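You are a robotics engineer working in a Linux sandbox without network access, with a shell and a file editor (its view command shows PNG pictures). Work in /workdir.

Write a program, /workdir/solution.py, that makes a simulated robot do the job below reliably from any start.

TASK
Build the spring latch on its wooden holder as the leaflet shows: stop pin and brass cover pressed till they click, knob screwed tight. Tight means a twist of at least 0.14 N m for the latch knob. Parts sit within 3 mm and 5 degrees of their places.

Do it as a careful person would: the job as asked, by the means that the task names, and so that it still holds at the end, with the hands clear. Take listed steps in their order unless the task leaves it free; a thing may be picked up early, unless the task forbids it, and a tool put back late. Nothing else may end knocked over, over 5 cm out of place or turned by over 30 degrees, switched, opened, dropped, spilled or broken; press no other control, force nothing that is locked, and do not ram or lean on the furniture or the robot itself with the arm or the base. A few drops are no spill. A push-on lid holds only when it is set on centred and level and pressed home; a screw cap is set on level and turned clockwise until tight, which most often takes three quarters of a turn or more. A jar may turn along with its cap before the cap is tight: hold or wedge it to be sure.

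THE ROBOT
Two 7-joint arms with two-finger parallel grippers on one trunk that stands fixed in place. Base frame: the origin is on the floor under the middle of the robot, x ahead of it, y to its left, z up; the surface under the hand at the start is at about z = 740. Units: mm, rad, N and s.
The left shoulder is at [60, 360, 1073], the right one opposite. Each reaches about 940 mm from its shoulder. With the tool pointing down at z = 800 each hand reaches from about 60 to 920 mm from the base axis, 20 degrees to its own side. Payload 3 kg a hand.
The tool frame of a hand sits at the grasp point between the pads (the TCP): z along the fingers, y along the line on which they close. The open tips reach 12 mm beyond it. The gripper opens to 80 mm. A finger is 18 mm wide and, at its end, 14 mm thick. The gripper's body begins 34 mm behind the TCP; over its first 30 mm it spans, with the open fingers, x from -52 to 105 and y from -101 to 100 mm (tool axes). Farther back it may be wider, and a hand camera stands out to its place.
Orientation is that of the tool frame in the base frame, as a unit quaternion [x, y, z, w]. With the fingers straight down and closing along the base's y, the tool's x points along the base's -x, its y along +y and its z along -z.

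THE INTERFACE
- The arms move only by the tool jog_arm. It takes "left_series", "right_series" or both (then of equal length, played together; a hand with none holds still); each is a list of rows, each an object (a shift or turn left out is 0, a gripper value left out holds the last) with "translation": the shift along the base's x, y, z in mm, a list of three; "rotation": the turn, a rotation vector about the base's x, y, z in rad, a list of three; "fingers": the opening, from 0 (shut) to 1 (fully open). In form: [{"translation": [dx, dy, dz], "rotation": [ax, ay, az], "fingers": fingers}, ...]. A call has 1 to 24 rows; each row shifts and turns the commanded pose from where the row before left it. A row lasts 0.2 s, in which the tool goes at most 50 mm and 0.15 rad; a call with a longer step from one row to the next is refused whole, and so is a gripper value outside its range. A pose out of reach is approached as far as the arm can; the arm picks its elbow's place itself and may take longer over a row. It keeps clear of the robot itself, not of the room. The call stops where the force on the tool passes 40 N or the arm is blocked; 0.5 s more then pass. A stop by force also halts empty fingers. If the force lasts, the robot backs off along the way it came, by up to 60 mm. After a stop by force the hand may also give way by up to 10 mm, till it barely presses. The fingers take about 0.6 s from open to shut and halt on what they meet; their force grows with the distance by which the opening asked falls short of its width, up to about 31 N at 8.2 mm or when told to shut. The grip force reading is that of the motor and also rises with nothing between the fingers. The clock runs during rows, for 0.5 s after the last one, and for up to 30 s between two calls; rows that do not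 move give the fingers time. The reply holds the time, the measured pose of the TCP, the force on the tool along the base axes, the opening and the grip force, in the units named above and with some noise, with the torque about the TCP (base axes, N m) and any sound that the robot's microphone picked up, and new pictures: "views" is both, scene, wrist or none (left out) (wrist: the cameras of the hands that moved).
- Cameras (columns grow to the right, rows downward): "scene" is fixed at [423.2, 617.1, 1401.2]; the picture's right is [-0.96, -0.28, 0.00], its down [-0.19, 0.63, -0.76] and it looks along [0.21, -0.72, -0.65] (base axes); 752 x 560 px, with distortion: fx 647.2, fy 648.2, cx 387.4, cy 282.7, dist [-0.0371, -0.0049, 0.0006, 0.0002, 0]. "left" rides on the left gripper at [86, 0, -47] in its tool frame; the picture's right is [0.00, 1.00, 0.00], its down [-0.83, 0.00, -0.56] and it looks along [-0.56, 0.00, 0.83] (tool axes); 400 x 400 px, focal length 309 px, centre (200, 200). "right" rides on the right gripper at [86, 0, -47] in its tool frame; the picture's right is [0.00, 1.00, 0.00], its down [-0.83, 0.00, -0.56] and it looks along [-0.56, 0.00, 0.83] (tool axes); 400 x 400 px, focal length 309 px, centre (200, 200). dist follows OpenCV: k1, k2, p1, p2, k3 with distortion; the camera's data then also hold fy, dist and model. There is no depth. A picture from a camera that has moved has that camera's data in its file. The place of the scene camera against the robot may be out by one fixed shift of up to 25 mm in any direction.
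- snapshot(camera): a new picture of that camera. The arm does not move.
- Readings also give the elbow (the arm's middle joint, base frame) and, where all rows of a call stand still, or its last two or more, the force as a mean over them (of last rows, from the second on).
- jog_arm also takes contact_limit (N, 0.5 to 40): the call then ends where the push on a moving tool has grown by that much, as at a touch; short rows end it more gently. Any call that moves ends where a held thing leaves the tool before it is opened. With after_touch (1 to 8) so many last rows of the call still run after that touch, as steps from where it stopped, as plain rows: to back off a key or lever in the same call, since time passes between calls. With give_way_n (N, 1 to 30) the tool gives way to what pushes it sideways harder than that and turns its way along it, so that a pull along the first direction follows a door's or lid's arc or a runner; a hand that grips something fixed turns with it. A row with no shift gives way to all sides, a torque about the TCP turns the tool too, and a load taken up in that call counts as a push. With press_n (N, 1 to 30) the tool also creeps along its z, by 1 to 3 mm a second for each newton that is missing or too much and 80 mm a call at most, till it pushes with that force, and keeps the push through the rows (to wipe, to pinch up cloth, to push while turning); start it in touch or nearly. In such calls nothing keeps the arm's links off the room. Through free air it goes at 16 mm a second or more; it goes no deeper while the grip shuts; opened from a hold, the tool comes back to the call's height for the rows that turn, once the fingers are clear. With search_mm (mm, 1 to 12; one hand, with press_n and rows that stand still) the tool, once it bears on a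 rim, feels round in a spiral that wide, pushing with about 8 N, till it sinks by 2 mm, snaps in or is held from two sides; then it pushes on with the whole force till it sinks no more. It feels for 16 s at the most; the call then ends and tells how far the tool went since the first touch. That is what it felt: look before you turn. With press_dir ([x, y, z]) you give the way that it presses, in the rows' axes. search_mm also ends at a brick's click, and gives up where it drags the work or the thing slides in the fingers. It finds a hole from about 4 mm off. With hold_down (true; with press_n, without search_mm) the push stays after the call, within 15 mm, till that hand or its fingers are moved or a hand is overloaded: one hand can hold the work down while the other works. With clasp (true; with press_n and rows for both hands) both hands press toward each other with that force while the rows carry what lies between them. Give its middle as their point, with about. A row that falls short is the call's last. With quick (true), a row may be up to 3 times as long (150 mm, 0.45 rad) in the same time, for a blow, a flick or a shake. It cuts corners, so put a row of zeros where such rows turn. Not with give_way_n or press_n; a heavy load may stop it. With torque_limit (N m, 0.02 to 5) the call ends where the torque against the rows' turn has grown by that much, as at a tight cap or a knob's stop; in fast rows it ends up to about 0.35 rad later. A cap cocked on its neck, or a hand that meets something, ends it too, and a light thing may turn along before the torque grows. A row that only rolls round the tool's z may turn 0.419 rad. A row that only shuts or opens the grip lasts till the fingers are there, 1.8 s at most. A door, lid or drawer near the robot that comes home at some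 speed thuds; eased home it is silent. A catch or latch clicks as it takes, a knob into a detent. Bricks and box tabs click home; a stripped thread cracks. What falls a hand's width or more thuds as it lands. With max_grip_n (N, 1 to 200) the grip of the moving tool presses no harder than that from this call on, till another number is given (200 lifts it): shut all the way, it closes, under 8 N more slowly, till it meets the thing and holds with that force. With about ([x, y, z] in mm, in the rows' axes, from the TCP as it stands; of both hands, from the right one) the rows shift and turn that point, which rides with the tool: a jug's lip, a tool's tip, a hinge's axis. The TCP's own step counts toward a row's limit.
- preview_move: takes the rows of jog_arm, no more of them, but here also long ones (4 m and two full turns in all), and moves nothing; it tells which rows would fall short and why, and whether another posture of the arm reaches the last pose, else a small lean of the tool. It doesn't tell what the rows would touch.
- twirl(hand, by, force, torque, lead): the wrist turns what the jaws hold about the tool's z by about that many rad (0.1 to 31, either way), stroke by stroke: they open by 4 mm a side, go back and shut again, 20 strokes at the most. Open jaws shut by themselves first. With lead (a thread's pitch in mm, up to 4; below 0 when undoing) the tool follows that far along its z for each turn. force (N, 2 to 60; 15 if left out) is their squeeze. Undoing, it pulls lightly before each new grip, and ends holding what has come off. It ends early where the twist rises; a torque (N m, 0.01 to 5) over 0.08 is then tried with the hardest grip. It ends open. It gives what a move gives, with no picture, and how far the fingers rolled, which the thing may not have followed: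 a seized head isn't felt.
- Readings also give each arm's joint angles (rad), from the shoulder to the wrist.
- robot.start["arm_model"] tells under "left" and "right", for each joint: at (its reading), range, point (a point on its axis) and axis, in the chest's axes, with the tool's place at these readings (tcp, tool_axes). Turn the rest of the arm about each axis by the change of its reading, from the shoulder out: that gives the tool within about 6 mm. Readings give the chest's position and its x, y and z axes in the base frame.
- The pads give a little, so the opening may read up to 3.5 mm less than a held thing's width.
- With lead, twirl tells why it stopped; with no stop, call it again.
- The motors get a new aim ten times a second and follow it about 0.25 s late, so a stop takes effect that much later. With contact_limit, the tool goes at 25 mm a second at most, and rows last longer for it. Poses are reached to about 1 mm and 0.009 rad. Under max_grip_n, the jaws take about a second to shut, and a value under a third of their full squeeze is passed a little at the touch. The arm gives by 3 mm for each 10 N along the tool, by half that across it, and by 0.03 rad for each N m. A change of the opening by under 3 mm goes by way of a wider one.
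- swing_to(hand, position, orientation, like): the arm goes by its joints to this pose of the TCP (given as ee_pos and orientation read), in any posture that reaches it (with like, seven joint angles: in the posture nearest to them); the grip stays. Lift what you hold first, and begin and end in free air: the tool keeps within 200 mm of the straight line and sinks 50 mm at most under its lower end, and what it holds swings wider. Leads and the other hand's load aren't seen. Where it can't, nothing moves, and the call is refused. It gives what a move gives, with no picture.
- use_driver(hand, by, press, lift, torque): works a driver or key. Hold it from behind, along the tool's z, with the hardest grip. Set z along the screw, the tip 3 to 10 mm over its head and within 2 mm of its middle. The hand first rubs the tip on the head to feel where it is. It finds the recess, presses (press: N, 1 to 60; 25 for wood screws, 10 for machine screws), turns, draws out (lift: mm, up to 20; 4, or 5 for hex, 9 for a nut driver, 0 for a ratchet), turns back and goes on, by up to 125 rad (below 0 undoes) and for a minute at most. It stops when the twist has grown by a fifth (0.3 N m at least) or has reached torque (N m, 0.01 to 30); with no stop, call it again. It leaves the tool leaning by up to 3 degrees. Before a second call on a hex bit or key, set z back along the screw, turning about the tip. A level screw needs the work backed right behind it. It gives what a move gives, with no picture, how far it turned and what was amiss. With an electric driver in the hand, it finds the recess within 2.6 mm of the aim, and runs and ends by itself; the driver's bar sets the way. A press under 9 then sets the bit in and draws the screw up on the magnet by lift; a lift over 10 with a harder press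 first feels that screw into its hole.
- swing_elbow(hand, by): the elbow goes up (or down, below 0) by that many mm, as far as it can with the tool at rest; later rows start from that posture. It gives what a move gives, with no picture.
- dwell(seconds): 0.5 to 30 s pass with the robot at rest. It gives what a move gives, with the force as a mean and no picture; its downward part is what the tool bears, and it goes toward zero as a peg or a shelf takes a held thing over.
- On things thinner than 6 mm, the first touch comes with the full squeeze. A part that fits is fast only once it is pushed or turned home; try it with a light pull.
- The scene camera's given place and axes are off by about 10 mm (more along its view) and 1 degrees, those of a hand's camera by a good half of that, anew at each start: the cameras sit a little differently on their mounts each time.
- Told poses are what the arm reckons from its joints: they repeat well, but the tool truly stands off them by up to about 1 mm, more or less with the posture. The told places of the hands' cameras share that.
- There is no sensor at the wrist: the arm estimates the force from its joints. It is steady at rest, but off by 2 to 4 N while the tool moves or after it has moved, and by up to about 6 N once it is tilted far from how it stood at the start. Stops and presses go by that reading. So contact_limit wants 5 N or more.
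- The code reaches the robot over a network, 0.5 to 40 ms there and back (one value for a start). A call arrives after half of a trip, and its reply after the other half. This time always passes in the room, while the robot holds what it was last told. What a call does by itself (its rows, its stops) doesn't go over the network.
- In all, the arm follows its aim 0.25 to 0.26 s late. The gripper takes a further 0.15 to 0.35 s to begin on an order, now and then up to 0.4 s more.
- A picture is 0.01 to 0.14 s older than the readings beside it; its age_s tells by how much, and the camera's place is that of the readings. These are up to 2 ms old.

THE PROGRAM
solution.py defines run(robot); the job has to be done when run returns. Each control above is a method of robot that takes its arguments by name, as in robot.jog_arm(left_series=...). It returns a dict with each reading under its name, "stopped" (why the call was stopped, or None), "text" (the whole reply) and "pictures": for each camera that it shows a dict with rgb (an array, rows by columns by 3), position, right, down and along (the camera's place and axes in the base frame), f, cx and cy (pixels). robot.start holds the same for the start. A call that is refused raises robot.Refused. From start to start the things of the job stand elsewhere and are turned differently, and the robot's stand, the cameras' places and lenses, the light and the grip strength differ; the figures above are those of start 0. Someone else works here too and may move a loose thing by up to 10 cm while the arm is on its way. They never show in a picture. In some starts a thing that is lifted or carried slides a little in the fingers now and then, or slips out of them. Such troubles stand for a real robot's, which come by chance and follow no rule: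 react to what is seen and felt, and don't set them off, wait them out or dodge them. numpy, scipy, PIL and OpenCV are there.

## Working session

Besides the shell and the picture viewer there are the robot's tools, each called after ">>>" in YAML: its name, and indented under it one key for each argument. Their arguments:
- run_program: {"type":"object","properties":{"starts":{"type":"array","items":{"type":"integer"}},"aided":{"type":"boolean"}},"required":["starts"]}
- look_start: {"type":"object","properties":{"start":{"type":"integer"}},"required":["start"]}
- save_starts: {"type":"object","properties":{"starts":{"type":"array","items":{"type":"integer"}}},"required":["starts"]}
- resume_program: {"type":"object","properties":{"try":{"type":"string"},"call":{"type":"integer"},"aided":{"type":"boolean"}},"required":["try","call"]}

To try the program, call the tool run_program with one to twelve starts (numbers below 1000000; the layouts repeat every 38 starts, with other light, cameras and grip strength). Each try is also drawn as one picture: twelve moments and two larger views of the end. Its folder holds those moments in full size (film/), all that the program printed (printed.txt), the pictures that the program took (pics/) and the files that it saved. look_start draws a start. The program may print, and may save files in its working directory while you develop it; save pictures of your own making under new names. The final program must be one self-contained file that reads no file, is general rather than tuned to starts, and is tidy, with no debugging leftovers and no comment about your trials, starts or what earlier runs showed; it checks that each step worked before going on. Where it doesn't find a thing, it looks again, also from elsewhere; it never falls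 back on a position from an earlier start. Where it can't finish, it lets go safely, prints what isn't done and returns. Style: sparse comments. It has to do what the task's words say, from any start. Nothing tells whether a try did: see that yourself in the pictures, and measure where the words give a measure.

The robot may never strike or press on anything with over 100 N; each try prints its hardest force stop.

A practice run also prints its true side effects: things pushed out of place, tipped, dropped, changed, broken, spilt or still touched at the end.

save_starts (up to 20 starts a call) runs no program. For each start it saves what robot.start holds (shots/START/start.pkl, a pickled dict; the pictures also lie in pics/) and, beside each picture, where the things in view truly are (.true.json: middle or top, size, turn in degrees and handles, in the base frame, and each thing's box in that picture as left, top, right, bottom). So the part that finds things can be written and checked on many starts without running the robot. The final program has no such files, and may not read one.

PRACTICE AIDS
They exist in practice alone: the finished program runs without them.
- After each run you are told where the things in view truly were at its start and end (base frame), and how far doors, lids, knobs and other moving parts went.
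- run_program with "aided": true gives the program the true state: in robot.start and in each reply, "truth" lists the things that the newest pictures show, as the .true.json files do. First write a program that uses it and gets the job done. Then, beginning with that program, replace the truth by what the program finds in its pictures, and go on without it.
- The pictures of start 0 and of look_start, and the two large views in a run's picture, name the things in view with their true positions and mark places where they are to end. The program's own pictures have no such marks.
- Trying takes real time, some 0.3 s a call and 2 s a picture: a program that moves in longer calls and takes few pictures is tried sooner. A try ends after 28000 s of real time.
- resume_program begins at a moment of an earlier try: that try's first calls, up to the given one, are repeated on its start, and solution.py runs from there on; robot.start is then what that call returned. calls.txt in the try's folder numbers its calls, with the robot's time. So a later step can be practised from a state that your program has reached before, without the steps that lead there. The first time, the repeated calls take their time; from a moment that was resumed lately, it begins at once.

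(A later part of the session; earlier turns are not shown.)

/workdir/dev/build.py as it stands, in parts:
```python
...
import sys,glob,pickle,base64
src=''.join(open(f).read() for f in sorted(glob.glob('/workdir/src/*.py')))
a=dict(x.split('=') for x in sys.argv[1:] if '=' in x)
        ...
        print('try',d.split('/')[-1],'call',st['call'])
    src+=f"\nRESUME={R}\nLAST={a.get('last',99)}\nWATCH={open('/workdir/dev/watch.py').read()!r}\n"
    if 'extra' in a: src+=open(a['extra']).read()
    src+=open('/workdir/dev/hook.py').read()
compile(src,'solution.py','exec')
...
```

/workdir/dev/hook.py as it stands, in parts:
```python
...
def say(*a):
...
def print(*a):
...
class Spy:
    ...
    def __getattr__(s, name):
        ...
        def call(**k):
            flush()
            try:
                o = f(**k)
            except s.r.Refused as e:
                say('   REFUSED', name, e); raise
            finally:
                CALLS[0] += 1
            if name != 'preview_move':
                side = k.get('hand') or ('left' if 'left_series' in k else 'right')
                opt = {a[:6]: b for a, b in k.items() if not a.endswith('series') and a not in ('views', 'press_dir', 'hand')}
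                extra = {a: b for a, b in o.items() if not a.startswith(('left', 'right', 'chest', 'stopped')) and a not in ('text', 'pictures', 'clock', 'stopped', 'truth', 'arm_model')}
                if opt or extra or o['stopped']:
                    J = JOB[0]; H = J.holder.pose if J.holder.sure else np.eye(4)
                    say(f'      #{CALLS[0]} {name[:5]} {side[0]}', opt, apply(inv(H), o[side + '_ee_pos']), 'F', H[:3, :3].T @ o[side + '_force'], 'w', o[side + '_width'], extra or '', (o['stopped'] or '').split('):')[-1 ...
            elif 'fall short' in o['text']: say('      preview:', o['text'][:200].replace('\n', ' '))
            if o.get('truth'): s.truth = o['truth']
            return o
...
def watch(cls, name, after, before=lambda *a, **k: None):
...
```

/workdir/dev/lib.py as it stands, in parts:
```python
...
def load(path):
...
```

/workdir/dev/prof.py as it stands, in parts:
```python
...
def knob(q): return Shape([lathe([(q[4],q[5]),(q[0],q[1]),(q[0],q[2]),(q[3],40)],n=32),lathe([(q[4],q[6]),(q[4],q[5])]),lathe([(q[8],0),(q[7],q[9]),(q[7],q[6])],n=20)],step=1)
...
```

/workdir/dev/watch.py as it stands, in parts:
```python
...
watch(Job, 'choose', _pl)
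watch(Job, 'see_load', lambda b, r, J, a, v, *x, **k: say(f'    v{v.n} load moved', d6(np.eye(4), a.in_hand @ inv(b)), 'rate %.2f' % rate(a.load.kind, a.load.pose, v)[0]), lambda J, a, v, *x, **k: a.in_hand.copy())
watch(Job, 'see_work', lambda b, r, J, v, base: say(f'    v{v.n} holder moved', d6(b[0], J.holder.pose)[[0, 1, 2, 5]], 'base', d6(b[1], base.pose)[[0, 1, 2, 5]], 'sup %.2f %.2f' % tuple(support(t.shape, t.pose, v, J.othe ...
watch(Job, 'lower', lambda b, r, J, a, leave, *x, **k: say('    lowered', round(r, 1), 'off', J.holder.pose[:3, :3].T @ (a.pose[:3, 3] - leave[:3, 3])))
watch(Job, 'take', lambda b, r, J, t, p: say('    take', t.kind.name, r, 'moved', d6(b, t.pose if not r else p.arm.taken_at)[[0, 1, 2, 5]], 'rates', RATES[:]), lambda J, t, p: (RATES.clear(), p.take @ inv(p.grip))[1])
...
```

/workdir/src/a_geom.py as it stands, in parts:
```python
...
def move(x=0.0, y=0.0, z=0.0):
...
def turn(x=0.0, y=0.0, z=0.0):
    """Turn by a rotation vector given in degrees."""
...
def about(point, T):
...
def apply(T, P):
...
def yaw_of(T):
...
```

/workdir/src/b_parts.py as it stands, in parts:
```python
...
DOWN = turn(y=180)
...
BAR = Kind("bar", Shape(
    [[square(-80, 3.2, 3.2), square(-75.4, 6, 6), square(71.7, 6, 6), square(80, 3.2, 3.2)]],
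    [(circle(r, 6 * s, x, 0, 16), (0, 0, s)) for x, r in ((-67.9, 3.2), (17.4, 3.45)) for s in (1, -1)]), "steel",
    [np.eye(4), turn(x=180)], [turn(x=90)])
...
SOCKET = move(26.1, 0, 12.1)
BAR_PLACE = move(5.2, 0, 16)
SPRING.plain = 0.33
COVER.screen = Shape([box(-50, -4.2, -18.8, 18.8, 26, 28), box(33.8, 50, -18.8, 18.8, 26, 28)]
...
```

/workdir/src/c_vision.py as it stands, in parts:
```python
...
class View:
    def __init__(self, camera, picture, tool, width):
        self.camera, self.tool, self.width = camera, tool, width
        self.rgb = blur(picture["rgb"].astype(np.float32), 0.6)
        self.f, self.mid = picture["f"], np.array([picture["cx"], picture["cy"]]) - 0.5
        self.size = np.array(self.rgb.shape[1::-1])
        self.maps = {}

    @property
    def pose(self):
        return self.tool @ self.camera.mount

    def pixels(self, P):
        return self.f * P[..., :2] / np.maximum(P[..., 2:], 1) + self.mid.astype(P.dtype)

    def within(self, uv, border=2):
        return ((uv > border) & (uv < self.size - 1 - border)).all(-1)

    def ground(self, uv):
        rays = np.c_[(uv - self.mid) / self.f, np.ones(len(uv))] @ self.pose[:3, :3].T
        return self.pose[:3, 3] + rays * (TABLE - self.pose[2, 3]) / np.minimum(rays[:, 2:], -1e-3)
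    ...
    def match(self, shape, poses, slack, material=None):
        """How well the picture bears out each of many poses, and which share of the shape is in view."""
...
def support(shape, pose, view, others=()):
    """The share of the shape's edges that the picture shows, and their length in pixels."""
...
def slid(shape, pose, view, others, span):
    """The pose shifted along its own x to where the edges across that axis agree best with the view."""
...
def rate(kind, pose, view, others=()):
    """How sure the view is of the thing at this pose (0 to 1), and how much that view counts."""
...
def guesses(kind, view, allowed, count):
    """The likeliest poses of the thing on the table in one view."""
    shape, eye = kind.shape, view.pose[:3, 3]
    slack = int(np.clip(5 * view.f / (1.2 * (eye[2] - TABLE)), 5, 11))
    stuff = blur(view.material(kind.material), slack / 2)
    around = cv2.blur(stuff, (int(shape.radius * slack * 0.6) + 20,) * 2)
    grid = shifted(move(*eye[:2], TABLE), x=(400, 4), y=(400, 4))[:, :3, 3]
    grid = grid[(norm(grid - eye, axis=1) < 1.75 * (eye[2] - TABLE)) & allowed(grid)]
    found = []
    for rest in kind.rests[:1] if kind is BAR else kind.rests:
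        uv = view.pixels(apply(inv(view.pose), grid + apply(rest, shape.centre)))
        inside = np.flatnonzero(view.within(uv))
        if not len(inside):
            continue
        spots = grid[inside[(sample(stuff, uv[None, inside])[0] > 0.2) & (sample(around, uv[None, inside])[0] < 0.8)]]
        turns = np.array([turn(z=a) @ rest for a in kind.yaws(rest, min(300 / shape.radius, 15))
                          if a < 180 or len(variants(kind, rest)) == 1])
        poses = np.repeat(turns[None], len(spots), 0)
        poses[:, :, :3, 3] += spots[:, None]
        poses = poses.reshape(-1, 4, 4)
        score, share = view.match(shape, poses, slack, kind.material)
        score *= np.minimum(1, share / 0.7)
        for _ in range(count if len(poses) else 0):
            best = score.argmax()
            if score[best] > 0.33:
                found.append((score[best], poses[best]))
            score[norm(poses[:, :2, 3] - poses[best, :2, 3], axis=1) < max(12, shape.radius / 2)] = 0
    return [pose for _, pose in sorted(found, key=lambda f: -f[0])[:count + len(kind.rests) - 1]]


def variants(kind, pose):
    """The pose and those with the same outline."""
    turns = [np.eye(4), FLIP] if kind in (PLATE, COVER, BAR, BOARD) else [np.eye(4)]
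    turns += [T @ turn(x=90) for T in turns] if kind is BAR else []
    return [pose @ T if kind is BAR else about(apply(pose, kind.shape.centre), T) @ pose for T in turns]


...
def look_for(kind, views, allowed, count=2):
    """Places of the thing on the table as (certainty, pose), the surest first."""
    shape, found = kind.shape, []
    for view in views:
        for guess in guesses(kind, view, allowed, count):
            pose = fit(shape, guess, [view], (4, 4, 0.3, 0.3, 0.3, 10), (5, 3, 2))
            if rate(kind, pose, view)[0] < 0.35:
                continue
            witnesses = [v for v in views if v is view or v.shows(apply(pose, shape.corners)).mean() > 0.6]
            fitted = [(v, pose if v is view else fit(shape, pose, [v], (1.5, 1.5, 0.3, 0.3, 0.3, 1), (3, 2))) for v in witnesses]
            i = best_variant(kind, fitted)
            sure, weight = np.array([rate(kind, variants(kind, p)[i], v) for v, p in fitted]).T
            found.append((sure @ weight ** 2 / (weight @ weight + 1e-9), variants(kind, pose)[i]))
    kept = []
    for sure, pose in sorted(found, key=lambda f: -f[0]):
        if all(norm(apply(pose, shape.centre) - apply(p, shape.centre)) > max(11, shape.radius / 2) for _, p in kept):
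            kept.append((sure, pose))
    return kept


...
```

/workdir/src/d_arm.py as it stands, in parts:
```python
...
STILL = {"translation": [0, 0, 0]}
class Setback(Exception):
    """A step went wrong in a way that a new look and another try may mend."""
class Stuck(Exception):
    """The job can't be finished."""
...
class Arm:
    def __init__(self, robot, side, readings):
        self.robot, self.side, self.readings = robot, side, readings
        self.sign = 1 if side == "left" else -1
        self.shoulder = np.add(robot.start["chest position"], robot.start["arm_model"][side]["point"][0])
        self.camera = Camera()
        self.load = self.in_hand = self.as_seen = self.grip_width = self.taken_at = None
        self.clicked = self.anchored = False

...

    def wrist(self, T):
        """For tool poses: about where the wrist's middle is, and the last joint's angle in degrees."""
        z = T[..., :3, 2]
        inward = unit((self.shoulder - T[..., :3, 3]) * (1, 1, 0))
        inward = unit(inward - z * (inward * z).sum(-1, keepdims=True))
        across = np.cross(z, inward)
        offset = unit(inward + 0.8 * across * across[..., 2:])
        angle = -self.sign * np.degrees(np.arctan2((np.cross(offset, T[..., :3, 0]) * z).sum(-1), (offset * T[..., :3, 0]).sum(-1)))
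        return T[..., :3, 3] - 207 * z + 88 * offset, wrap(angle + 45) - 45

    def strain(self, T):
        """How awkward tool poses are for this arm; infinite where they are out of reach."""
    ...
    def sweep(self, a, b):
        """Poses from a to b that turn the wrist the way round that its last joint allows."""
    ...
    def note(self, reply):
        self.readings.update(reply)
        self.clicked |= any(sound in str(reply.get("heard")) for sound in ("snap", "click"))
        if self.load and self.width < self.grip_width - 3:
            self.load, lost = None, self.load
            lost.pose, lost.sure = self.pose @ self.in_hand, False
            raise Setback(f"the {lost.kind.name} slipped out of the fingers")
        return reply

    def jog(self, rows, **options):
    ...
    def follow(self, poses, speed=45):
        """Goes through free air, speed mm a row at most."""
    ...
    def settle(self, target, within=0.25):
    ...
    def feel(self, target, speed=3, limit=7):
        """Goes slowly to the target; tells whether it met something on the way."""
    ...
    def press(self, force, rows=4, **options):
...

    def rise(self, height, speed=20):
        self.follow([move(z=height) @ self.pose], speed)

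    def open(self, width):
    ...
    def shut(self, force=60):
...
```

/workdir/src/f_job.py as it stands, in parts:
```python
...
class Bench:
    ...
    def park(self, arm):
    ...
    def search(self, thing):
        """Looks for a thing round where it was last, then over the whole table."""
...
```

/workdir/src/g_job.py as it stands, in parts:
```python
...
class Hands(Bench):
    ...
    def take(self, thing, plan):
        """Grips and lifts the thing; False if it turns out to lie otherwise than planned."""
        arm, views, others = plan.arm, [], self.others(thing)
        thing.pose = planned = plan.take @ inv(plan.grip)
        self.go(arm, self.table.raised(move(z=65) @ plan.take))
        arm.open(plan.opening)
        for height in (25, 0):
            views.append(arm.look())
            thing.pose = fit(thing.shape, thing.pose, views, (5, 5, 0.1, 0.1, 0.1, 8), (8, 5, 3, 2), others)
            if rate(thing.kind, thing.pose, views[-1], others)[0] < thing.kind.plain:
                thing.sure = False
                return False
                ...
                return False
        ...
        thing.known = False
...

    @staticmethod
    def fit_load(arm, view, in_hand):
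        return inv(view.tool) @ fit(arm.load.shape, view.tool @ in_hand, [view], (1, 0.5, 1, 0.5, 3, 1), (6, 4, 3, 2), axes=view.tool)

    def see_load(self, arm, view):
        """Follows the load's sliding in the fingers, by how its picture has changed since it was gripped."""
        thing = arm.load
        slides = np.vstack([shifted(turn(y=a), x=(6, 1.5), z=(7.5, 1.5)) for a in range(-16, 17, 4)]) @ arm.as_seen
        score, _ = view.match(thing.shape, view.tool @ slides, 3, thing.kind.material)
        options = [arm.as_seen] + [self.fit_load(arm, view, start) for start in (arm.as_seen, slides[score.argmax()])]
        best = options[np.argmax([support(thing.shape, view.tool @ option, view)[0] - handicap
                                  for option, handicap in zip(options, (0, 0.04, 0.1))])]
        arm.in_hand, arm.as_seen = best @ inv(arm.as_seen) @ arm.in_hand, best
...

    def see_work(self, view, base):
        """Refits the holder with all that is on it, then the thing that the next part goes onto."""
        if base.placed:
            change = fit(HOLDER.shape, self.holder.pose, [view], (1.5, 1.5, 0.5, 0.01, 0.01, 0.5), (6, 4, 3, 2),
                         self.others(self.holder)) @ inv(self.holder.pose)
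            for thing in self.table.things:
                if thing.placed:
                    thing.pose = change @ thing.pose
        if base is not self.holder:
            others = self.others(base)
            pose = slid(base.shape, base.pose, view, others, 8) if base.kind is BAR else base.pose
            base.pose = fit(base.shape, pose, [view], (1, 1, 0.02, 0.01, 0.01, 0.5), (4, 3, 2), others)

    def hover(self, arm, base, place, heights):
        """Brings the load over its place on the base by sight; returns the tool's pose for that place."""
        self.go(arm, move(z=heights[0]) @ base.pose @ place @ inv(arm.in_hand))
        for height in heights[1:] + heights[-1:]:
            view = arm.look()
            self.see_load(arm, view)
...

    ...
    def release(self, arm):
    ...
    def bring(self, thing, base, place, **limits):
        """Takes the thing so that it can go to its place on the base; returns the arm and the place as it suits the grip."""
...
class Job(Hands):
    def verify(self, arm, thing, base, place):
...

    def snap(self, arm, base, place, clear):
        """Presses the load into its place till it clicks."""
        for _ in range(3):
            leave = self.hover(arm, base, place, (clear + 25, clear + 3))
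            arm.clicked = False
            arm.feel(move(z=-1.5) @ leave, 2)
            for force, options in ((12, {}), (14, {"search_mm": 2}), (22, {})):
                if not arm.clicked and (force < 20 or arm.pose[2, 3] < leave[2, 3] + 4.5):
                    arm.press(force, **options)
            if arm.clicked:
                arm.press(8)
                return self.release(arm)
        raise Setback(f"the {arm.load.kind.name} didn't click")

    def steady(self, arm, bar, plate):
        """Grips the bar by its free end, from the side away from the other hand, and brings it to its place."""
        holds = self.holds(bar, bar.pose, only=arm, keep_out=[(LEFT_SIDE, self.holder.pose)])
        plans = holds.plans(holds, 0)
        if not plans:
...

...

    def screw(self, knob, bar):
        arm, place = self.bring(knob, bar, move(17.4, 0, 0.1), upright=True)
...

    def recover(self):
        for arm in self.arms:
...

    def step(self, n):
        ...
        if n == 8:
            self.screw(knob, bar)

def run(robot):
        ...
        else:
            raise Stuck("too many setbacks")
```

View /workdir/dev/v.png

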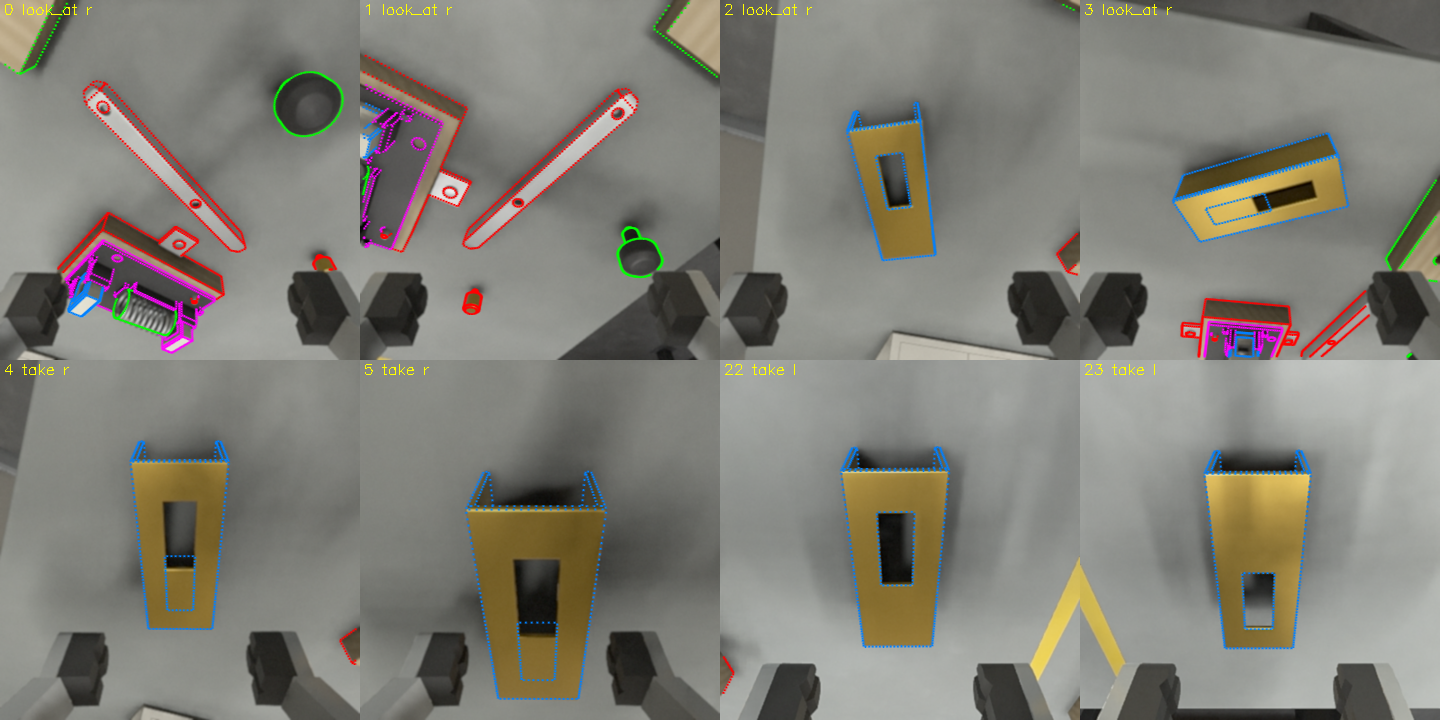

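```bash
cd /workdir && cat > dev/ed.py <<'E'
B,C,D,E,F,G=['/workdir/src/'+x for x in 'b_parts.py c_vision.py d_arm.py e_plan.py f_job.py g_job.py'.split()]
W='/workdir/dev/watch.py'; HK='/workdir/dev/hook.py'
def sub(f,a,b,n=1):
    s=open(f).read(); assert s.count(a)>=1,(f,a); open(f,'w').write(s.replace(a,b) if n==0 else s.replace(a,b,n))
def between(f,a,b,new):
    s=open(f).read(); i=s.index(a); j=s.index(b,i+1) if b else len(s); open(f,'w').write(s[:i]+new+s[j:])
E
python - <<'E'
exec(open('/workdir/dev/ed.py').read())
sub(C,"    return [pose @ T if kind is BAR else about(apply(pose, kind.shape.centre), T) @ pose for T in turns]","    return [pose @ T for T in turns]")
sub(C,"if a < 180 or len(variants(kind, rest)) == 1])","if a < 180 or len(variants(kind, rest)) == 1 or abs(rest[2, 2]) < 0.5])")
sub(C,"(4, 4, 0.3, 0.3, 0.3, 10), (5, 3, 2))","(4, 4, 0.2, 0.03, 0.03, 10), (5, 3, 2))")
sub(C,"(1.5, 1.5, 0.3, 0.3, 0.3, 1), (3, 2))","(1.5, 1.5, 0.2, 0.03, 0.03, 1), (3, 2))")
sub(G,"views, (5, 5, 0.1, 0.1, 0.1, 8)","views, (5, 5, 0.1, 0.03, 0.03, 8)")
sub(D,"self.clicked = self.anchored = False","self.anchored, self.heard = False, \"\"")
sub(D,'''        self.clicked |= any(sound in str(reply.get("heard")) for sound in ("snap", "click"))\n''','''        self.heard += str(reply.get("heard") or "")\n''')
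sub(D,"    def wrist(self, T):",'''    @property
    def clicked(self):
        return "snap" in self.heard or "click" in self.heard

    def wrist(self, T):''')
sub(D,"    def rise(self, height, speed=20):",'''    def roll(self, degrees, **options):
        n = int(abs(degrees) / 12) + 1
        self.jog([{"rotation": [0, 0, np.radians(degrees) / n]}] * n + [STILL] * 2, **options)

    def rise(self, height, speed=20):''')
between(G,"    def snap(","    def steady(",'''    def snap(self, arm, base, place, clear):
        """Presses the load into its place till it clicks."""
        for _ in range(3):
            leave = self.hover(arm, base, place, (clear + 25, clear + 2))
            arm.heard = ""
            arm.feel(move(z=-1.5) @ leave, 2)
            arm.press(11)
            if not arm.clicked and arm.pose[2, 3] > leave[2, 3] + 4.6:
                arm.press(10, search_mm=2)
            for force in (17, 24):
                if not arm.clicked and arm.pose[2, 3] < leave[2, 3] + 4.6:
                    arm.press(force)
            if arm.clicked:
                arm.press(8)
                return self.release(arm)
        raise Setback(f"the {arm.load.kind.name} didn't click")

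''')
between(G,"    def screw(","    def recover(",'''    def start_thread(self, arm, cover, place):
        """Sets the knob on, turns it without letting go and tries it with a light pull."""
        leave = self.hover(arm, cover, place, (13, 12.5))
        free = arm.force[2]
        arm.feel(move(z=3) @ leave, 1.5, 6)
        if arm.pose[2, 3] < leave[2, 3] + 8.5:
            arm.press(6)
            arm.roll(-150, press_n=6, press_dir=[0, 0, -1])
            arm.jog([{"translation": [0, 0, 1]}] * 6 + [STILL] * 4)
            if arm.force[2] < free - 2.3:
                arm.jog([{"translation": [0, 0, -2]}] * 2)
                return True
            arm.roll(150)
        arm.feel(move(z=14) @ leave, 1.5, 6)
        return False

    def screw(self, knob, bar, cover):
        way = [about((bar.pose @ KNOB_PLACE)[:3, 3], turn(z=-a)) for a in range(30, 151, 30)]
        arm, place = self.bring(knob, bar, KNOB_PLACE, way=way, upright=True)
        for _ in range(4):
            self.hover(arm, bar, place, (35,))
            through_slot = inv(cover.pose) @ bar.pose @ place
            through_slot[1, 3] /= 3
            if self.start_thread(arm, cover, through_slot):
                break
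        else:
            raise Setback("the knob didn't catch its thread")
        arm.load, knob.pose, knob.placed = None, bar.pose @ place, True
        home = (cover.pose @ move(*(BAR_PLACE @ KNOB_PLACE)[:2, 3]))[:2, 3]
        height, rolled = (knob.pose @ inv(arm.in_hand))[2, 3], 0
        for _ in range(9):
            arm.open(42)
            arm.settle(move(*home, height + max(0, 5.5 - rolled / 6.3)) @ turn(z=yaw_of(arm.pose @ DOWN)) @ DOWN)
            reply = arm.note(self.robot.twirl(hand=arm.side, by=11, force=15, torque=0.3, lead=1))
            rolled += reply["fingers rolled"]
            if "torque" in str(reply["stopped"]) and reply["fingers rolled"] < 1:
                break
        else:
            raise Stuck("the knob doesn't get tight")
        square = min((move(*home, height) @ turn(z=yaw_of(cover.pose) + a) @ DOWN for a in (90, -90)), key=arm.strain)
        arm.follow(arm.sweep(arm.pose, square))
        arm.settle(square)
        arm.shut(15)
        arm.open(42)
        arm.rise(30, 10)
        bar.pose = self.kit[1].pose @ BAR_PLACE
        self.verify(arm, knob, bar, place)

''')
sub(B,"BAR_PLACE = move(5.2, 0, 16)\n","BAR_PLACE, KNOB_PLACE = move(5.2, 0, 16), move(17.4, 0, 0.1)\n")
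sub(G,"self.screw(knob, bar)","self.screw(knob, bar, cover)")
sub(G,"""        else:
            raise Stuck("too many setbacks")""","""        else:
            raise Stuck("too many setbacks")
    for arm in job.arms:
        job.park(arm)""")
# quieter log
sub(W,"lambda b, r, J, a, v, *x, **k: say(f'    v{v.n} load moved'","lambda b, r, J, a, v, *x, **k: (abs(a.in_hand - b).max() > 1e-6 or rate(a.load.kind, a.load.pose, v)[0] < .4) and say(f'    v{v.n} load moved'")
sub(W,"watch(Job, 'lower'","watch(Job, 'hover', lambda b, r, J, a, base, place, h: say('    hover leave', apply(inv(J.holder.pose), r[:3, 3])))\nwatch(Job, 'lower'")
E
python dev/build.py resume=027:8
```

```text
try 027_start0 call 283
```

>>> resume_program:
  try: "027_start0"
  call: 283

```text
start 0: the program ran to its end; ended at 883 s after 390 calls; force stops 2, the hardest at 42 N; side effects: sb cover is still touched; sb knob is still touched; picture: runs/032_start0/film.png
truly, at the start (base frame, mm): latch plate middle [791.0, 122.0, 749.0], turned 50.0 degrees; nylon guide middle [746.0, 233.0, 753.0], turned -151.0 degrees; nylon guide middle [718.0, -124.0, 753.0], turned 13.0 degrees; coil spring middle [835.0, -35.0, 751.0], turned 177.0 degrees; latch bar middle [605.0, -57.0, 746.0], turned 77.0 degrees; brass cover middle [718.0, -231.0, 754.0], turned -152.0 degrees; latch knob middle [518.0, -52.0, 760.0], turned 59.0 degrees; stop pin middle [590.0, 84.0, 750.0], turned -145.0 degrees; knob board middle [570.0, -215.0, 749.0], turned -90.0 degrees; rubber buffer middle [640.0, 349.0, 769.0], turned -90.0 degrees; axle washer middle [690.0, 349.0, 770.0], turned -90.0 degrees; nylon wheel middle [548.0, 350.0, 749.0], turned -90.0 degrees; brass bush middle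 [740.0, 349.0, 773.0], turned -90.0 degrees; rubber buffer middle [640.0, 401.0, 769.0], turned -90.0 degrees; axle washer middle [690.0, 401.0, 770.0], turned -90.0 degrees; axle bolt middle [790.0, 349.0, 765.0], turned -70.0 degrees
truly, at the end (base frame, mm): latch plate middle [703.0, -42.0, 774.0], turned -84.0 degrees; nylon guide middle [698.0, -1.0, 781.0], turned 95.0 degrees; nylon guide middle [706.0, -84.0, 780.0], turned 95.0 degrees; coil spring middle [701.0, -34.0, 780.0], turned 96.0 degrees; latch bar middle [703.0, -53.0, 780.0], turned -85.0 degrees; brass cover middle [702.0, -42.0, 782.0], turned -85.0 degrees; latch knob middle [704.0, -91.0, 807.0], turned -76.0 degrees; stop pin middle [695.0, 14.0, 789.0], turned 174.0 degrees; knob board middle [571.0, -215.0, 749.0], turned -91.0 degrees; nylon wheel middle [548.0, 350.0, 749.0], turned -90.0 degrees; rubber buffer middle [640.0, 349.0, 769.0], turned -90.0 degrees; rubber buffer middle [640.0, 401.0, 769.0], turned -90.0 degrees; leaflet middle [999.0, 43.0, 873.0], turned -88.0 degrees; axle washer middle [690.0, 349.0, 770.0], turned -90.0 degrees; axle washer middle [690.0, 401.0, 770.0], turned -90.0 degrees; axle board middle [715.0, 375.0, 756.0], turned -90.0 degrees
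answer
Refused: row 1 steps farther than a row can; nothing moved
```

```bash
cd /workdir && tail -24 runs/032_start0/log.txt | cut -c1-250
```

```text
      #666 jog_a r {} [63.5 -6.5 77.7] F [ 0.8  0.5 -2. ] w 27.2 {'stops so far': '2, the hardest at 42 N'} 
      #667 jog_a r {} [63.1 -7.3 77.7] F [ 0.7  0.6 -1.8] w 27.2 {'stops so far': '2, the hardest at 42 N'} 
      #668 jog_a r {} [63.  -6.9 77.4] F [ 0.9  0.6 -1.7] w 27.2 {'stops so far': '2, the hardest at 42 N'} 
      #669 jog_a r {} [63.1 -6.7 78.8] F [ 1.1  1.5 -2. ] w 27.2 {'stops so far': '2, the hardest at 42 N'} 
      #670 jog_a r {} [63.  -6.8 77.4] F [ 0.9  2.  -1.6] w 27.2 {'stops so far': '2, the hardest at 42 N'} 
    hover leave [63.3 -7.  65.4]
      #671 jog_a r {'contac': 6} [63.9 -6.8 73.6] F [ 1.1  0.9 -1.3] w 27.2 {'stops so far': '2, the hardest at 42 N'}  the force on the tool changed
      #672 jog_a r {'press_': 6} [64.2 -6.6 72.9] F [ 2.  -1.8  5.8] w 27.2 {'stops so far': '2, the hardest at 42 N'} 
   REFUSED jog_arm row 1 steps farther than a row can; nothing moved
tion": [0, 0, np.radians(degrees) / n]}] * n + [STILL] * 2, **options)
    ~~~~~~~~^^^^^^^^^^^^^^^^^^^^^^^^^^^^^^^^^^^^^^^^^^^^^^^^^^^^^^^^^^^^^^^^^^^^^^^^^^^^^^
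  File "solution.py", line 807, in jog
    reply = self.note(self.robot.jog_arm(**{self.side + "_series": rows[k:k + 24]}, **options))
                      ~~~~~~~~~~~~~~~~~~^^^^^^^^^^^^^^^^^^^^^^^^^^^^^^^^^^^^^^^^^^^^^^^^^^^^^^
  File "solution.py", line 1571, in call
    o = f(**k)
           ~~~~~~~~~~~~^^
Refused: row 1 steps farther than a row can; nothing moved

== end call 673 clock 882.6 cpu 20
```

```bash
cd /workdir && head -42 runs/032_start0/log.txt | cut -c1-210
```

```text
== step 8 at call 283 clock 443.8
  plan knob [517.7 -51.6 760. ] tilt 0 (1.8, 'right', 'lean', array([-0., -0.]), array([-0. , -0.1]), 'yaw', 59, 120, 'open', 39.6, 'at', array([-0. ,  0. , 33.3]), 'to', array([706.3, -42. , 809.2]))
      #292 jog_a r {'contac': 7} [  32.1 -186.2   33.1] F [ 0.4  0.6 -0.4] w 39.8  
      #293 jog_a r {'max_gr': 60} [  32.  -186.2   33.2] F [ 0.4  0.4 -0.1] w 27.2  
    take knob True moved [ 0.1 -0.5 -0.1  4.5] rates [0.87, 0.78]
    v3 holder moved [ 0.4 -0.  -0.5  0.1] base [-0.5  0.1 -0.5  0. ] sup 0.85 0.80
    hover leave [21.4  1.8 68.6]
    v4 holder moved [-0.1 -0.3  0.1  0. ] base [-1.3 -0.8  0.1  0.3] sup 0.85 0.78
    v5 holder moved [-0.   0.2  0.1 -0.1] base [-0.   0.2  0.1  0. ] sup 0.84 0.73
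    hover leave [20.3  0.7 68.6]
      #308 jog_a r {'contac': 6} [20.2  0.8 74.3] F [ 0.3 -0.8  0.1] w 27.2   the force on the tool changed
      #309 jog_a r {'press_': 6} [20.   1.1 74.2] F [ 1.1 -1.5  4.9] w 27.2  
      #310 jog_a r {'press_': 6} [19.9  1.1 73.6] F [1.3 1.2 6.7] w 27.2  
      #313 jog_a r {'contac': 6} [20.1 -0.1 81.4] F [ 0.  -0.3 -7.1] w 27.2  
    v6 load moved [-1.   0.2  0.7 -0.1  6.5  0.1] rate 0.78
    v6 holder moved [ 0.4 -0.1  0.4 -0. ] base [5.6 0.3 0.4 0.1] sup 0.51 0.05
    hover leave [27.4  2.9 69.2]
    v7 holder moved [-0.7  0.   0.3 -0.9] base [-1.1 -1.1  0.3 -1.2] sup 0.61 0.19
    v8 holder moved [ 0.5  0.2 -0.6  0.6] base [-0.5 -1.3 -0.6  0.5] sup 0.67 0.20
    hover leave [25.9 -1.1 69.2]
      #332 jog_a r {'contac': 6} [26.6 -1.  82.1] F [-0.2  0.3 -1.7] w 27.2   the force on the tool changed
      #333 jog_a r {'contac': 6} [26.2 -0.6 83.2] F [-0.1  0.7 -1.6] w 27.2  
    v9 load moved [ 0.3 -0.1 -0.6 -0.4  2.9  0.3] rate 0.79
    v9 holder moved [ 0.1 -1.   0.1  0.2] base [ 6.1 -1.7  0.1  0.1] sup 0.66 0.07
    hover leave [33.1  1.9 68.7]
    v10 load moved [ 1.  -0.1 -0.4 -0.3 -1.9  0.2] rate 0.77
    v10 holder moved [-0.6  1.1 -0.5 -0.2] base [-1.8 -0.6 -0.5 -0.6] sup 0.74 0.17
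    v11 load moved [ 0.1 -0.1 -0.1 -0.3  0.3  0.1] rate 0.77
    v11 holder moved [ 0.4 -0.1  0.4  0. ] base [-0.4 -1.9  0.4 -0.6] sup 0.73 0.35
    hover leave [30.  -5.7 68.4]
      #348 jog_a r {'contac': 6} [30.4 -4.8 79.8] F [0.7 1.6 0.4] w 27.2   the force on the tool changed
      #349 jog_a r {'contac': 6} [30.  -5.6 82.8] F [ 0.5  1.9 -0.5] w 27.2  
    v12 load moved [-0.6 -0.   0.1 -0.   1.7  0. ] rate 0.80
    v12 holder moved [ 0.1 -0.6  0.2  0.3] base [6.1 0.3 0.2 0.4] sup 0.68 0.14
    hover leave [38.6  2.3 68.3]
    v13 load moved [ 1.  -0.  -0.5 -0.1 -1.3  0. ] rate 0.76
    v13 holder moved [-0.1  0.4 -0.2 -0. ] base [-0.6 -1.4 -0.2 -0.1] sup 0.65 0.11
    v14 load moved [-0.7 -0.3 -1.  -0.1  1.3  0.1] rate 0.62
    v14 holder moved [-0.3  0.  -0.3 -0.1] base [-1.7 -1.3 -0.3 -1.5] sup 0.69 0.57
    hover leave [36.2 -8.5 66.8]
      #369 jog_a r {'contac': 6} [36.4 -8.2 78.3] F [ 1.3  1.4 -0. ] w 27.2   the force on the tool changed
      #370 jog_a r {'contac': 6} [36.7 -9.1 81. ] F [ 0.8  1.3 -1.2] w 27.2  
```

```bash
cd /workdir && python - <<'E'
exec(open('/workdir/dev/ed.py').read())
sub(D,"n = int(abs(degrees) / 12) + 1","n = int(abs(degrees) / 8) + 1")
between(G,"    def start_thread(","        arm.load, knob.pose",'''    def start_thread(self, arm, plate, place):
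        """Sets the knob on and turns it without letting go; it has caught if it sinks, or holds against a light pull."""
        leave = self.hover(arm, plate, place, (13, 12.5))
        free = arm.force[2]
        arm.feel(move(z=3) @ leave, 1.5, 6)
        if arm.pose[2, 3] > leave[2, 3] + 8.5:
            return False
        arm.press(6)
        touch = arm.pose
        arm.roll(-150, press_n=6, press_dir=[0, 0, -1])
        if arm.pose[2, 3] < touch[2, 3] - 0.25:
            return True
        for _ in range(7):
            arm.jog([{"translation": [0, 0, 1.5]}] + [STILL] * 3)
            if arm.force[2] < free - 3:
                arm.feel(move(z=touch[2, 3] - arm.pose[2, 3]) @ arm.pose, 1.5, 12)
                return True
        return False

    def screw(self, knob, bar, plate):
        way = [about((bar.pose @ KNOB_PLACE)[:3, 3], turn(z=-a)) for a in range(30, 151, 30)]
        arm, place = self.bring(knob, bar, KNOB_PLACE, way=way, upright=True)
        for _ in range(4):
            self.hover(arm, bar, place, (35,))
            through_slot = inv(plate.pose) @ bar.pose @ place
            through_slot[1, 3] /= 3
            if self.start_thread(arm, plate, through_slot):
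                break
        else:
            raise Setback("the knob didn't catch its thread")
''')
sub(G,"home = (cover.pose @ move(*(BAR_PLACE @ KNOB_PLACE)[:2, 3]))[:2, 3]","home = (plate.pose @ BAR_PLACE @ KNOB_PLACE)[:2, 3]")
sub(G,"yaw_of(cover.pose) + a","yaw_of(plate.pose) + a")
sub(G,"bar.pose = self.kit[1].pose @ BAR_PLACE","bar.pose = plate.pose @ BAR_PLACE")
sub(G,"self.screw(knob, bar, cover)","self.screw(knob, bar, plate)")
between(G,"    def see_work(","    def hover(",'''    def see_work(self, view, base):
        """Refits the holder with all that is on it, then the thing that the next part goes onto."""
        def refit(thing, start, spread):
            others = self.others(thing)
            pose = fit(thing.shape, start, [view], spread, (6, 4, 3, 2), others)
            share, length = support(thing.shape, pose, view, others)
            return pose if share > 0.5 and length > 40 else thing.pose

        if base.placed:
            change = refit(self.holder, self.holder.pose, (1.5, 1.5, 0.5, 0.01, 0.01, 0.5)) @ inv(self.holder.pose)
            for thing in self.table.things:
                if thing.placed:
                    thing.pose = change @ thing.pose
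        if base is not self.holder:
            start = slid(base.shape, base.pose, view, self.others(base), 8) if base.kind is BAR else base.pose
            base.pose = refit(base, start, (1, 1, 0.02, 0.01, 0.01, 0.5))

''')
sub(HK,"not in ('text', 'pictures',","not in ('stops so far', 'text', 'pictures',")
sub(HK,"        finally:\n                CALLS[0] += 1","        finally:\n                CALLS[0] += 1\n            if CALLS[0] > 1500: raise SystemExit") if False else None
E
python dev/build.py resume=027:8
```

```text
try 027_start0 call 283
```

>>> resume_program:
  try: "027_start0"
  call: 283

```text
start 0: the program ran to its end; ended at 772 s after 69 calls; force stops 0; side effects: none; picture: runs/033_start0/film.png
truly, at the start (base frame, mm): latch plate middle [791.0, 122.0, 749.0], turned 50.0 degrees; nylon guide middle [746.0, 233.0, 753.0], turned -151.0 degrees; nylon guide middle [718.0, -124.0, 753.0], turned 13.0 degrees; coil spring middle [835.0, -35.0, 751.0], turned 177.0 degrees; latch bar middle [605.0, -57.0, 746.0], turned 77.0 degrees; brass cover middle [718.0, -231.0, 754.0], turned -152.0 degrees; latch knob middle [518.0, -52.0, 760.0], turned 59.0 degrees; stop pin middle [590.0, 84.0, 750.0], turned -145.0 degrees; knob board middle [570.0, -215.0, 749.0], turned -90.0 degrees; rubber buffer middle [640.0, 349.0, 769.0], turned -90.0 degrees; axle washer middle [690.0, 349.0, 770.0], turned -90.0 degrees; nylon wheel middle [548.0, 350.0, 749.0], turned -90.0 degrees; brass bush middle [740.0, 349.0, 773.0], turned -90.0 degrees; rubber buffer middle [640.0, 401.0, 769.0], turned -90.0 degrees; axle washer middle [690.0, 401.0, 770.0], turned -90.0 degrees; axle bolt middle [790.0, 349.0, 765.0], turned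 -70.0 degrees
truly, at the end (base frame, mm): latch plate middle [704.0, -20.0, 769.0], turned -90.0 degrees; nylon guide middle [704.0, 22.0, 776.0], turned 90.0 degrees; nylon guide middle [705.0, -62.0, 776.0], turned 90.0 degrees; coil spring middle [704.0, -10.0, 776.0], turned 90.0 degrees; latch bar middle [705.0, -25.0, 775.0], turned -89.0 degrees; brass cover middle [704.0, -20.0, 777.0], turned -90.0 degrees; latch knob middle [705.0, -42.0, 796.0], turned -97.0 degrees; stop pin middle [704.0, 43.0, 785.0], turned 169.0 degrees; nylon wheel middle [548.0, 350.0, 749.0], turned -90.0 degrees; rubber buffer middle [640.0, 349.0, 769.0], turned -90.0 degrees; rubber buffer middle [640.0, 401.0, 769.0], turned -90.0 degrees; knob board middle [570.0, -215.0, 749.0], turned -90.0 degrees; axle washer middle [690.0, 349.0, 770.0], turned -90.0 degrees; axle washer middle [690.0, 401.0, 770.0], turned -90.0 degrees; axle board middle [715.0, 375.0, 756.0], turned -90.0 degrees; brass bush middle [740.0, 349.0, 773.0], turned -90.0 degrees
```

```bash
cd /workdir && tail -24 runs/033_start0/log.txt | cut -c1-220
```

```text
      #292 jog_a r {'contac': 7} [  31.5 -187.3   32.9] F [ 0.4  0.7 -0.2] w 39.8  
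      #293 jog_a r {'max_gr': 60} [  31.6 -187.3   32.8] F [ 0.5  0.3 -0. ] w 27.2  
    take knob True moved [ 0.  -0.4 -0.1  1.9] rates [0.87, 0.79]
    v3 holder moved [ 0.6 -0.  -0.6  0.1] base [-0.4  0.2 -0.6 -0. ] sup 0.84 0.80
    hover leave [21.5  1.8 68.2]
    v4 load moved [ 0.6 -0.1 -0.  -0.2 -1.6 -0. ] rate 0.72
    v4 holder moved [-0.1 -0.2  0.1 -0.1] base [-0.9 -0.   0.1 -0. ] sup 0.85 0.86
    v5 holder moved [-0.1  0.2  0.  -0. ] base [-0.1  0.1  0.  -0. ] sup 0.81 0.87
    hover leave [20.2  0.7 68.1]
      #306 jog_a r {'contac': 6} [20.3  1.3 73.6] F [ 1.2 -1.1  3.6] w 27.2  
      #307 jog_a r {'press_': 6} [20.1  1.5 73.6] F [ 1.4 -2.1  5.3] w 27.2  
      #308 jog_a r {'press_': 6} [19.9  1.6 73.2] F [0.4 0.  4.4] w 27.2  
      #315 twirl r {'by': 11, 'force': 15, 'torque': 0.3, 'lead': 1} [22.1 -0.6 71.6] F [ 1.1  0.3 -0.3] w 42.5 {'fingers rolled': 10.996, 'strokes': 5} 
      #318 twirl r {'by': 11, 'force': 15, 'torque': 0.3, 'lead': 1} [22.8  0.3 69.8] F [-0.5  0.4  0.8] w 42.5 {'fingers rolled': 10.996, 'strokes': 5} 
      #325 twirl r {'by': 11, 'force': 15, 'torque': 0.3, 'lead': 1} [20.9 -0.4 69.4] F [ 0.8  0.6 -0.8] w 42.5 {'fingers rolled': 10.996, 'strokes': 5} 
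      #329 twirl r {'by': 11, 'force': 15, 'torque': 0.3, 'lead': 1} [17.8 -0.8 69.7] F [ 0.   1.5 -1.1] w 43.2 {'fingers rolled': 3.142, 'strokes': 4} the twist at the wrist rose to
      #334 twirl r {'by': 11, 'force': 15, 'torque': 0.3, 'lead': 1} [18.1 -1.6 69.3] F [ 0.   0.9 -0.5] w 43.2 {'fingers rolled': 3.77, 'strokes': 4} the twist at the wrist rose to
      #338 twirl r {'by': 11, 'force': 15, 'torque': 0.3, 'lead': 1} [21.4 -0.2 69.2] F [-0.1  0.4  0.2] w 43.2 {'fingers rolled': 4.52, 'strokes': 5} the twist at the wrist rose to
      #343 twirl r {'by': 11, 'force': 15, 'torque': 0.3, 'lead': 1} [21.6 -1.3 68.3] F [ 0.7  0.1 -0.6] w 42.5 {'fingers rolled': 0.559, 'strokes': 2} the twist at the wrist rose to
      #347 jog_a r {'max_gr': 15} [21.9  0.4 67.4] F [ 0.1 -0.  -0.6] w 27.5  
    v6 holder moved [ 0.2  0.2  0.3 -0.1] base [ 0.1 -1.   0.3  0.5] sup 0.88 0.62
  VERIFY v6 knob [-0.9 -0.9 -1.1 -1.   0.3 -0.7] sup 0.96 240
   cpu 2
== end call 352 clock 772.3 cpu 3
```

```bash
cd /workdir && ls runs/033_start0 && python - <<'E'
exec(open('/workdir/dev/ed.py').read())
between(G,"        home = (plate.pose @ BAR_PLACE","        arm.rise(30, 10)\n        bar.pose",'''        seat = move(*(plate.pose @ BAR_PLACE @ KNOB_PLACE)[:2, 3], (knob.pose @ inv(arm.in_hand))[2, 3])
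        rolled = 0
        for _ in range(10):
            over = move(z=max(0, 5.5 - rolled / 6.3)) @ seat
            arm.open(42)
            arm.settle(over @ turn(z=yaw_of(arm.pose @ DOWN)) @ DOWN)
            reply = arm.note(self.robot.twirl(hand=arm.side, by=11, force=15, torque=0.08, lead=1))
            rolled += reply["fingers rolled"]
            if (rolled > 30 or reply["stopped"]) and self.tighten(arm, move(z=arm.pose[2, 3] - over[2, 3]) @ over @ turn(z=yaw_of(plate.pose))):
                break
        else:
            raise Stuck("the knob doesn't get tight")
''')
sub(G,"    def screw(self",'''    @staticmethod
    def tighten(arm, frame):
        """Grips the knob along the slot, which centres the bar, and turns it; it is tight if the twist stops that twice."""
        tool = min((frame @ turn(z=a) @ DOWN for a in (90, -90)), key=lambda T: arm.strain(T) + arm.strain(T @ turn(z=70)))
        arm.follow(arm.sweep(arm.pose, tool))
        arm.settle(tool)
        arm.shut()
        tight = all("torque" in str(arm.jog([{"rotation": [0, 0, -0.04]}] * n, torque_limit=0.3)["stopped"]) for n in (22, 8))
        arm.open(42)
        return tight

    def screw(self''')
E
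cat > dev/sum.py <<'E'
# usage: sum.py RUN [start] : anomalies only
import sys,glob,re
for d in sorted(glob.glob(f'/workdir/runs/{sys.argv[1]}_start'+(sys.argv[2] if len(sys.argv)>2 else '*')),key=lambda d:int(d.split('start')[1])):
    try: L=open(d+'/log.txt').read().split('\n')
    except OSError: print(d,'no log'); continue
    out=[];step=''
    for l in L:
        m=re.match(r'== step (\d+) at call (\d+)',l)
        if m: step=f's{m[1]}@{m[2]}'; continue
        t=None
        if 'VERIFY' in l:
            v=[float(x) for x in re.search(r'\[(.*)\]',l)[1].split()]; s=float(l.split('sup')[1].split()[0])
            if max(map(abs,v[:3]))>1.6 or max(map(abs,v[3:]))>3.5 or s<0.6: t=l
        elif 'load moved' in l:
            v=[float(x) for x in re.search(r'\[(.*)\]',l)[1].split()]
            if max(map(abs,v[:3]))>1.2 or max(map(abs,v[3:]))>3.5: t=l
        elif re.search(r'SETBACK|REFUSED|PRINT|Error|Stuck|shift|doubt|take .* False|== end|NOTE|\'heard\': \'(?!snap\')|passed|blocked',l): t=l
        elif 'search' in l: t='search '+l.split()[0]
        if t: out.append(step+' '+re.sub(r'\s+',' ',t.strip())[:150]); step=''
    print('##',d.split('/')[-1],' | '.join(out))
E
python dev/build.py
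```

```text
calls.txt
film
film.png
log.pkl
log.txt
pics
printed.txt
solution.py
```

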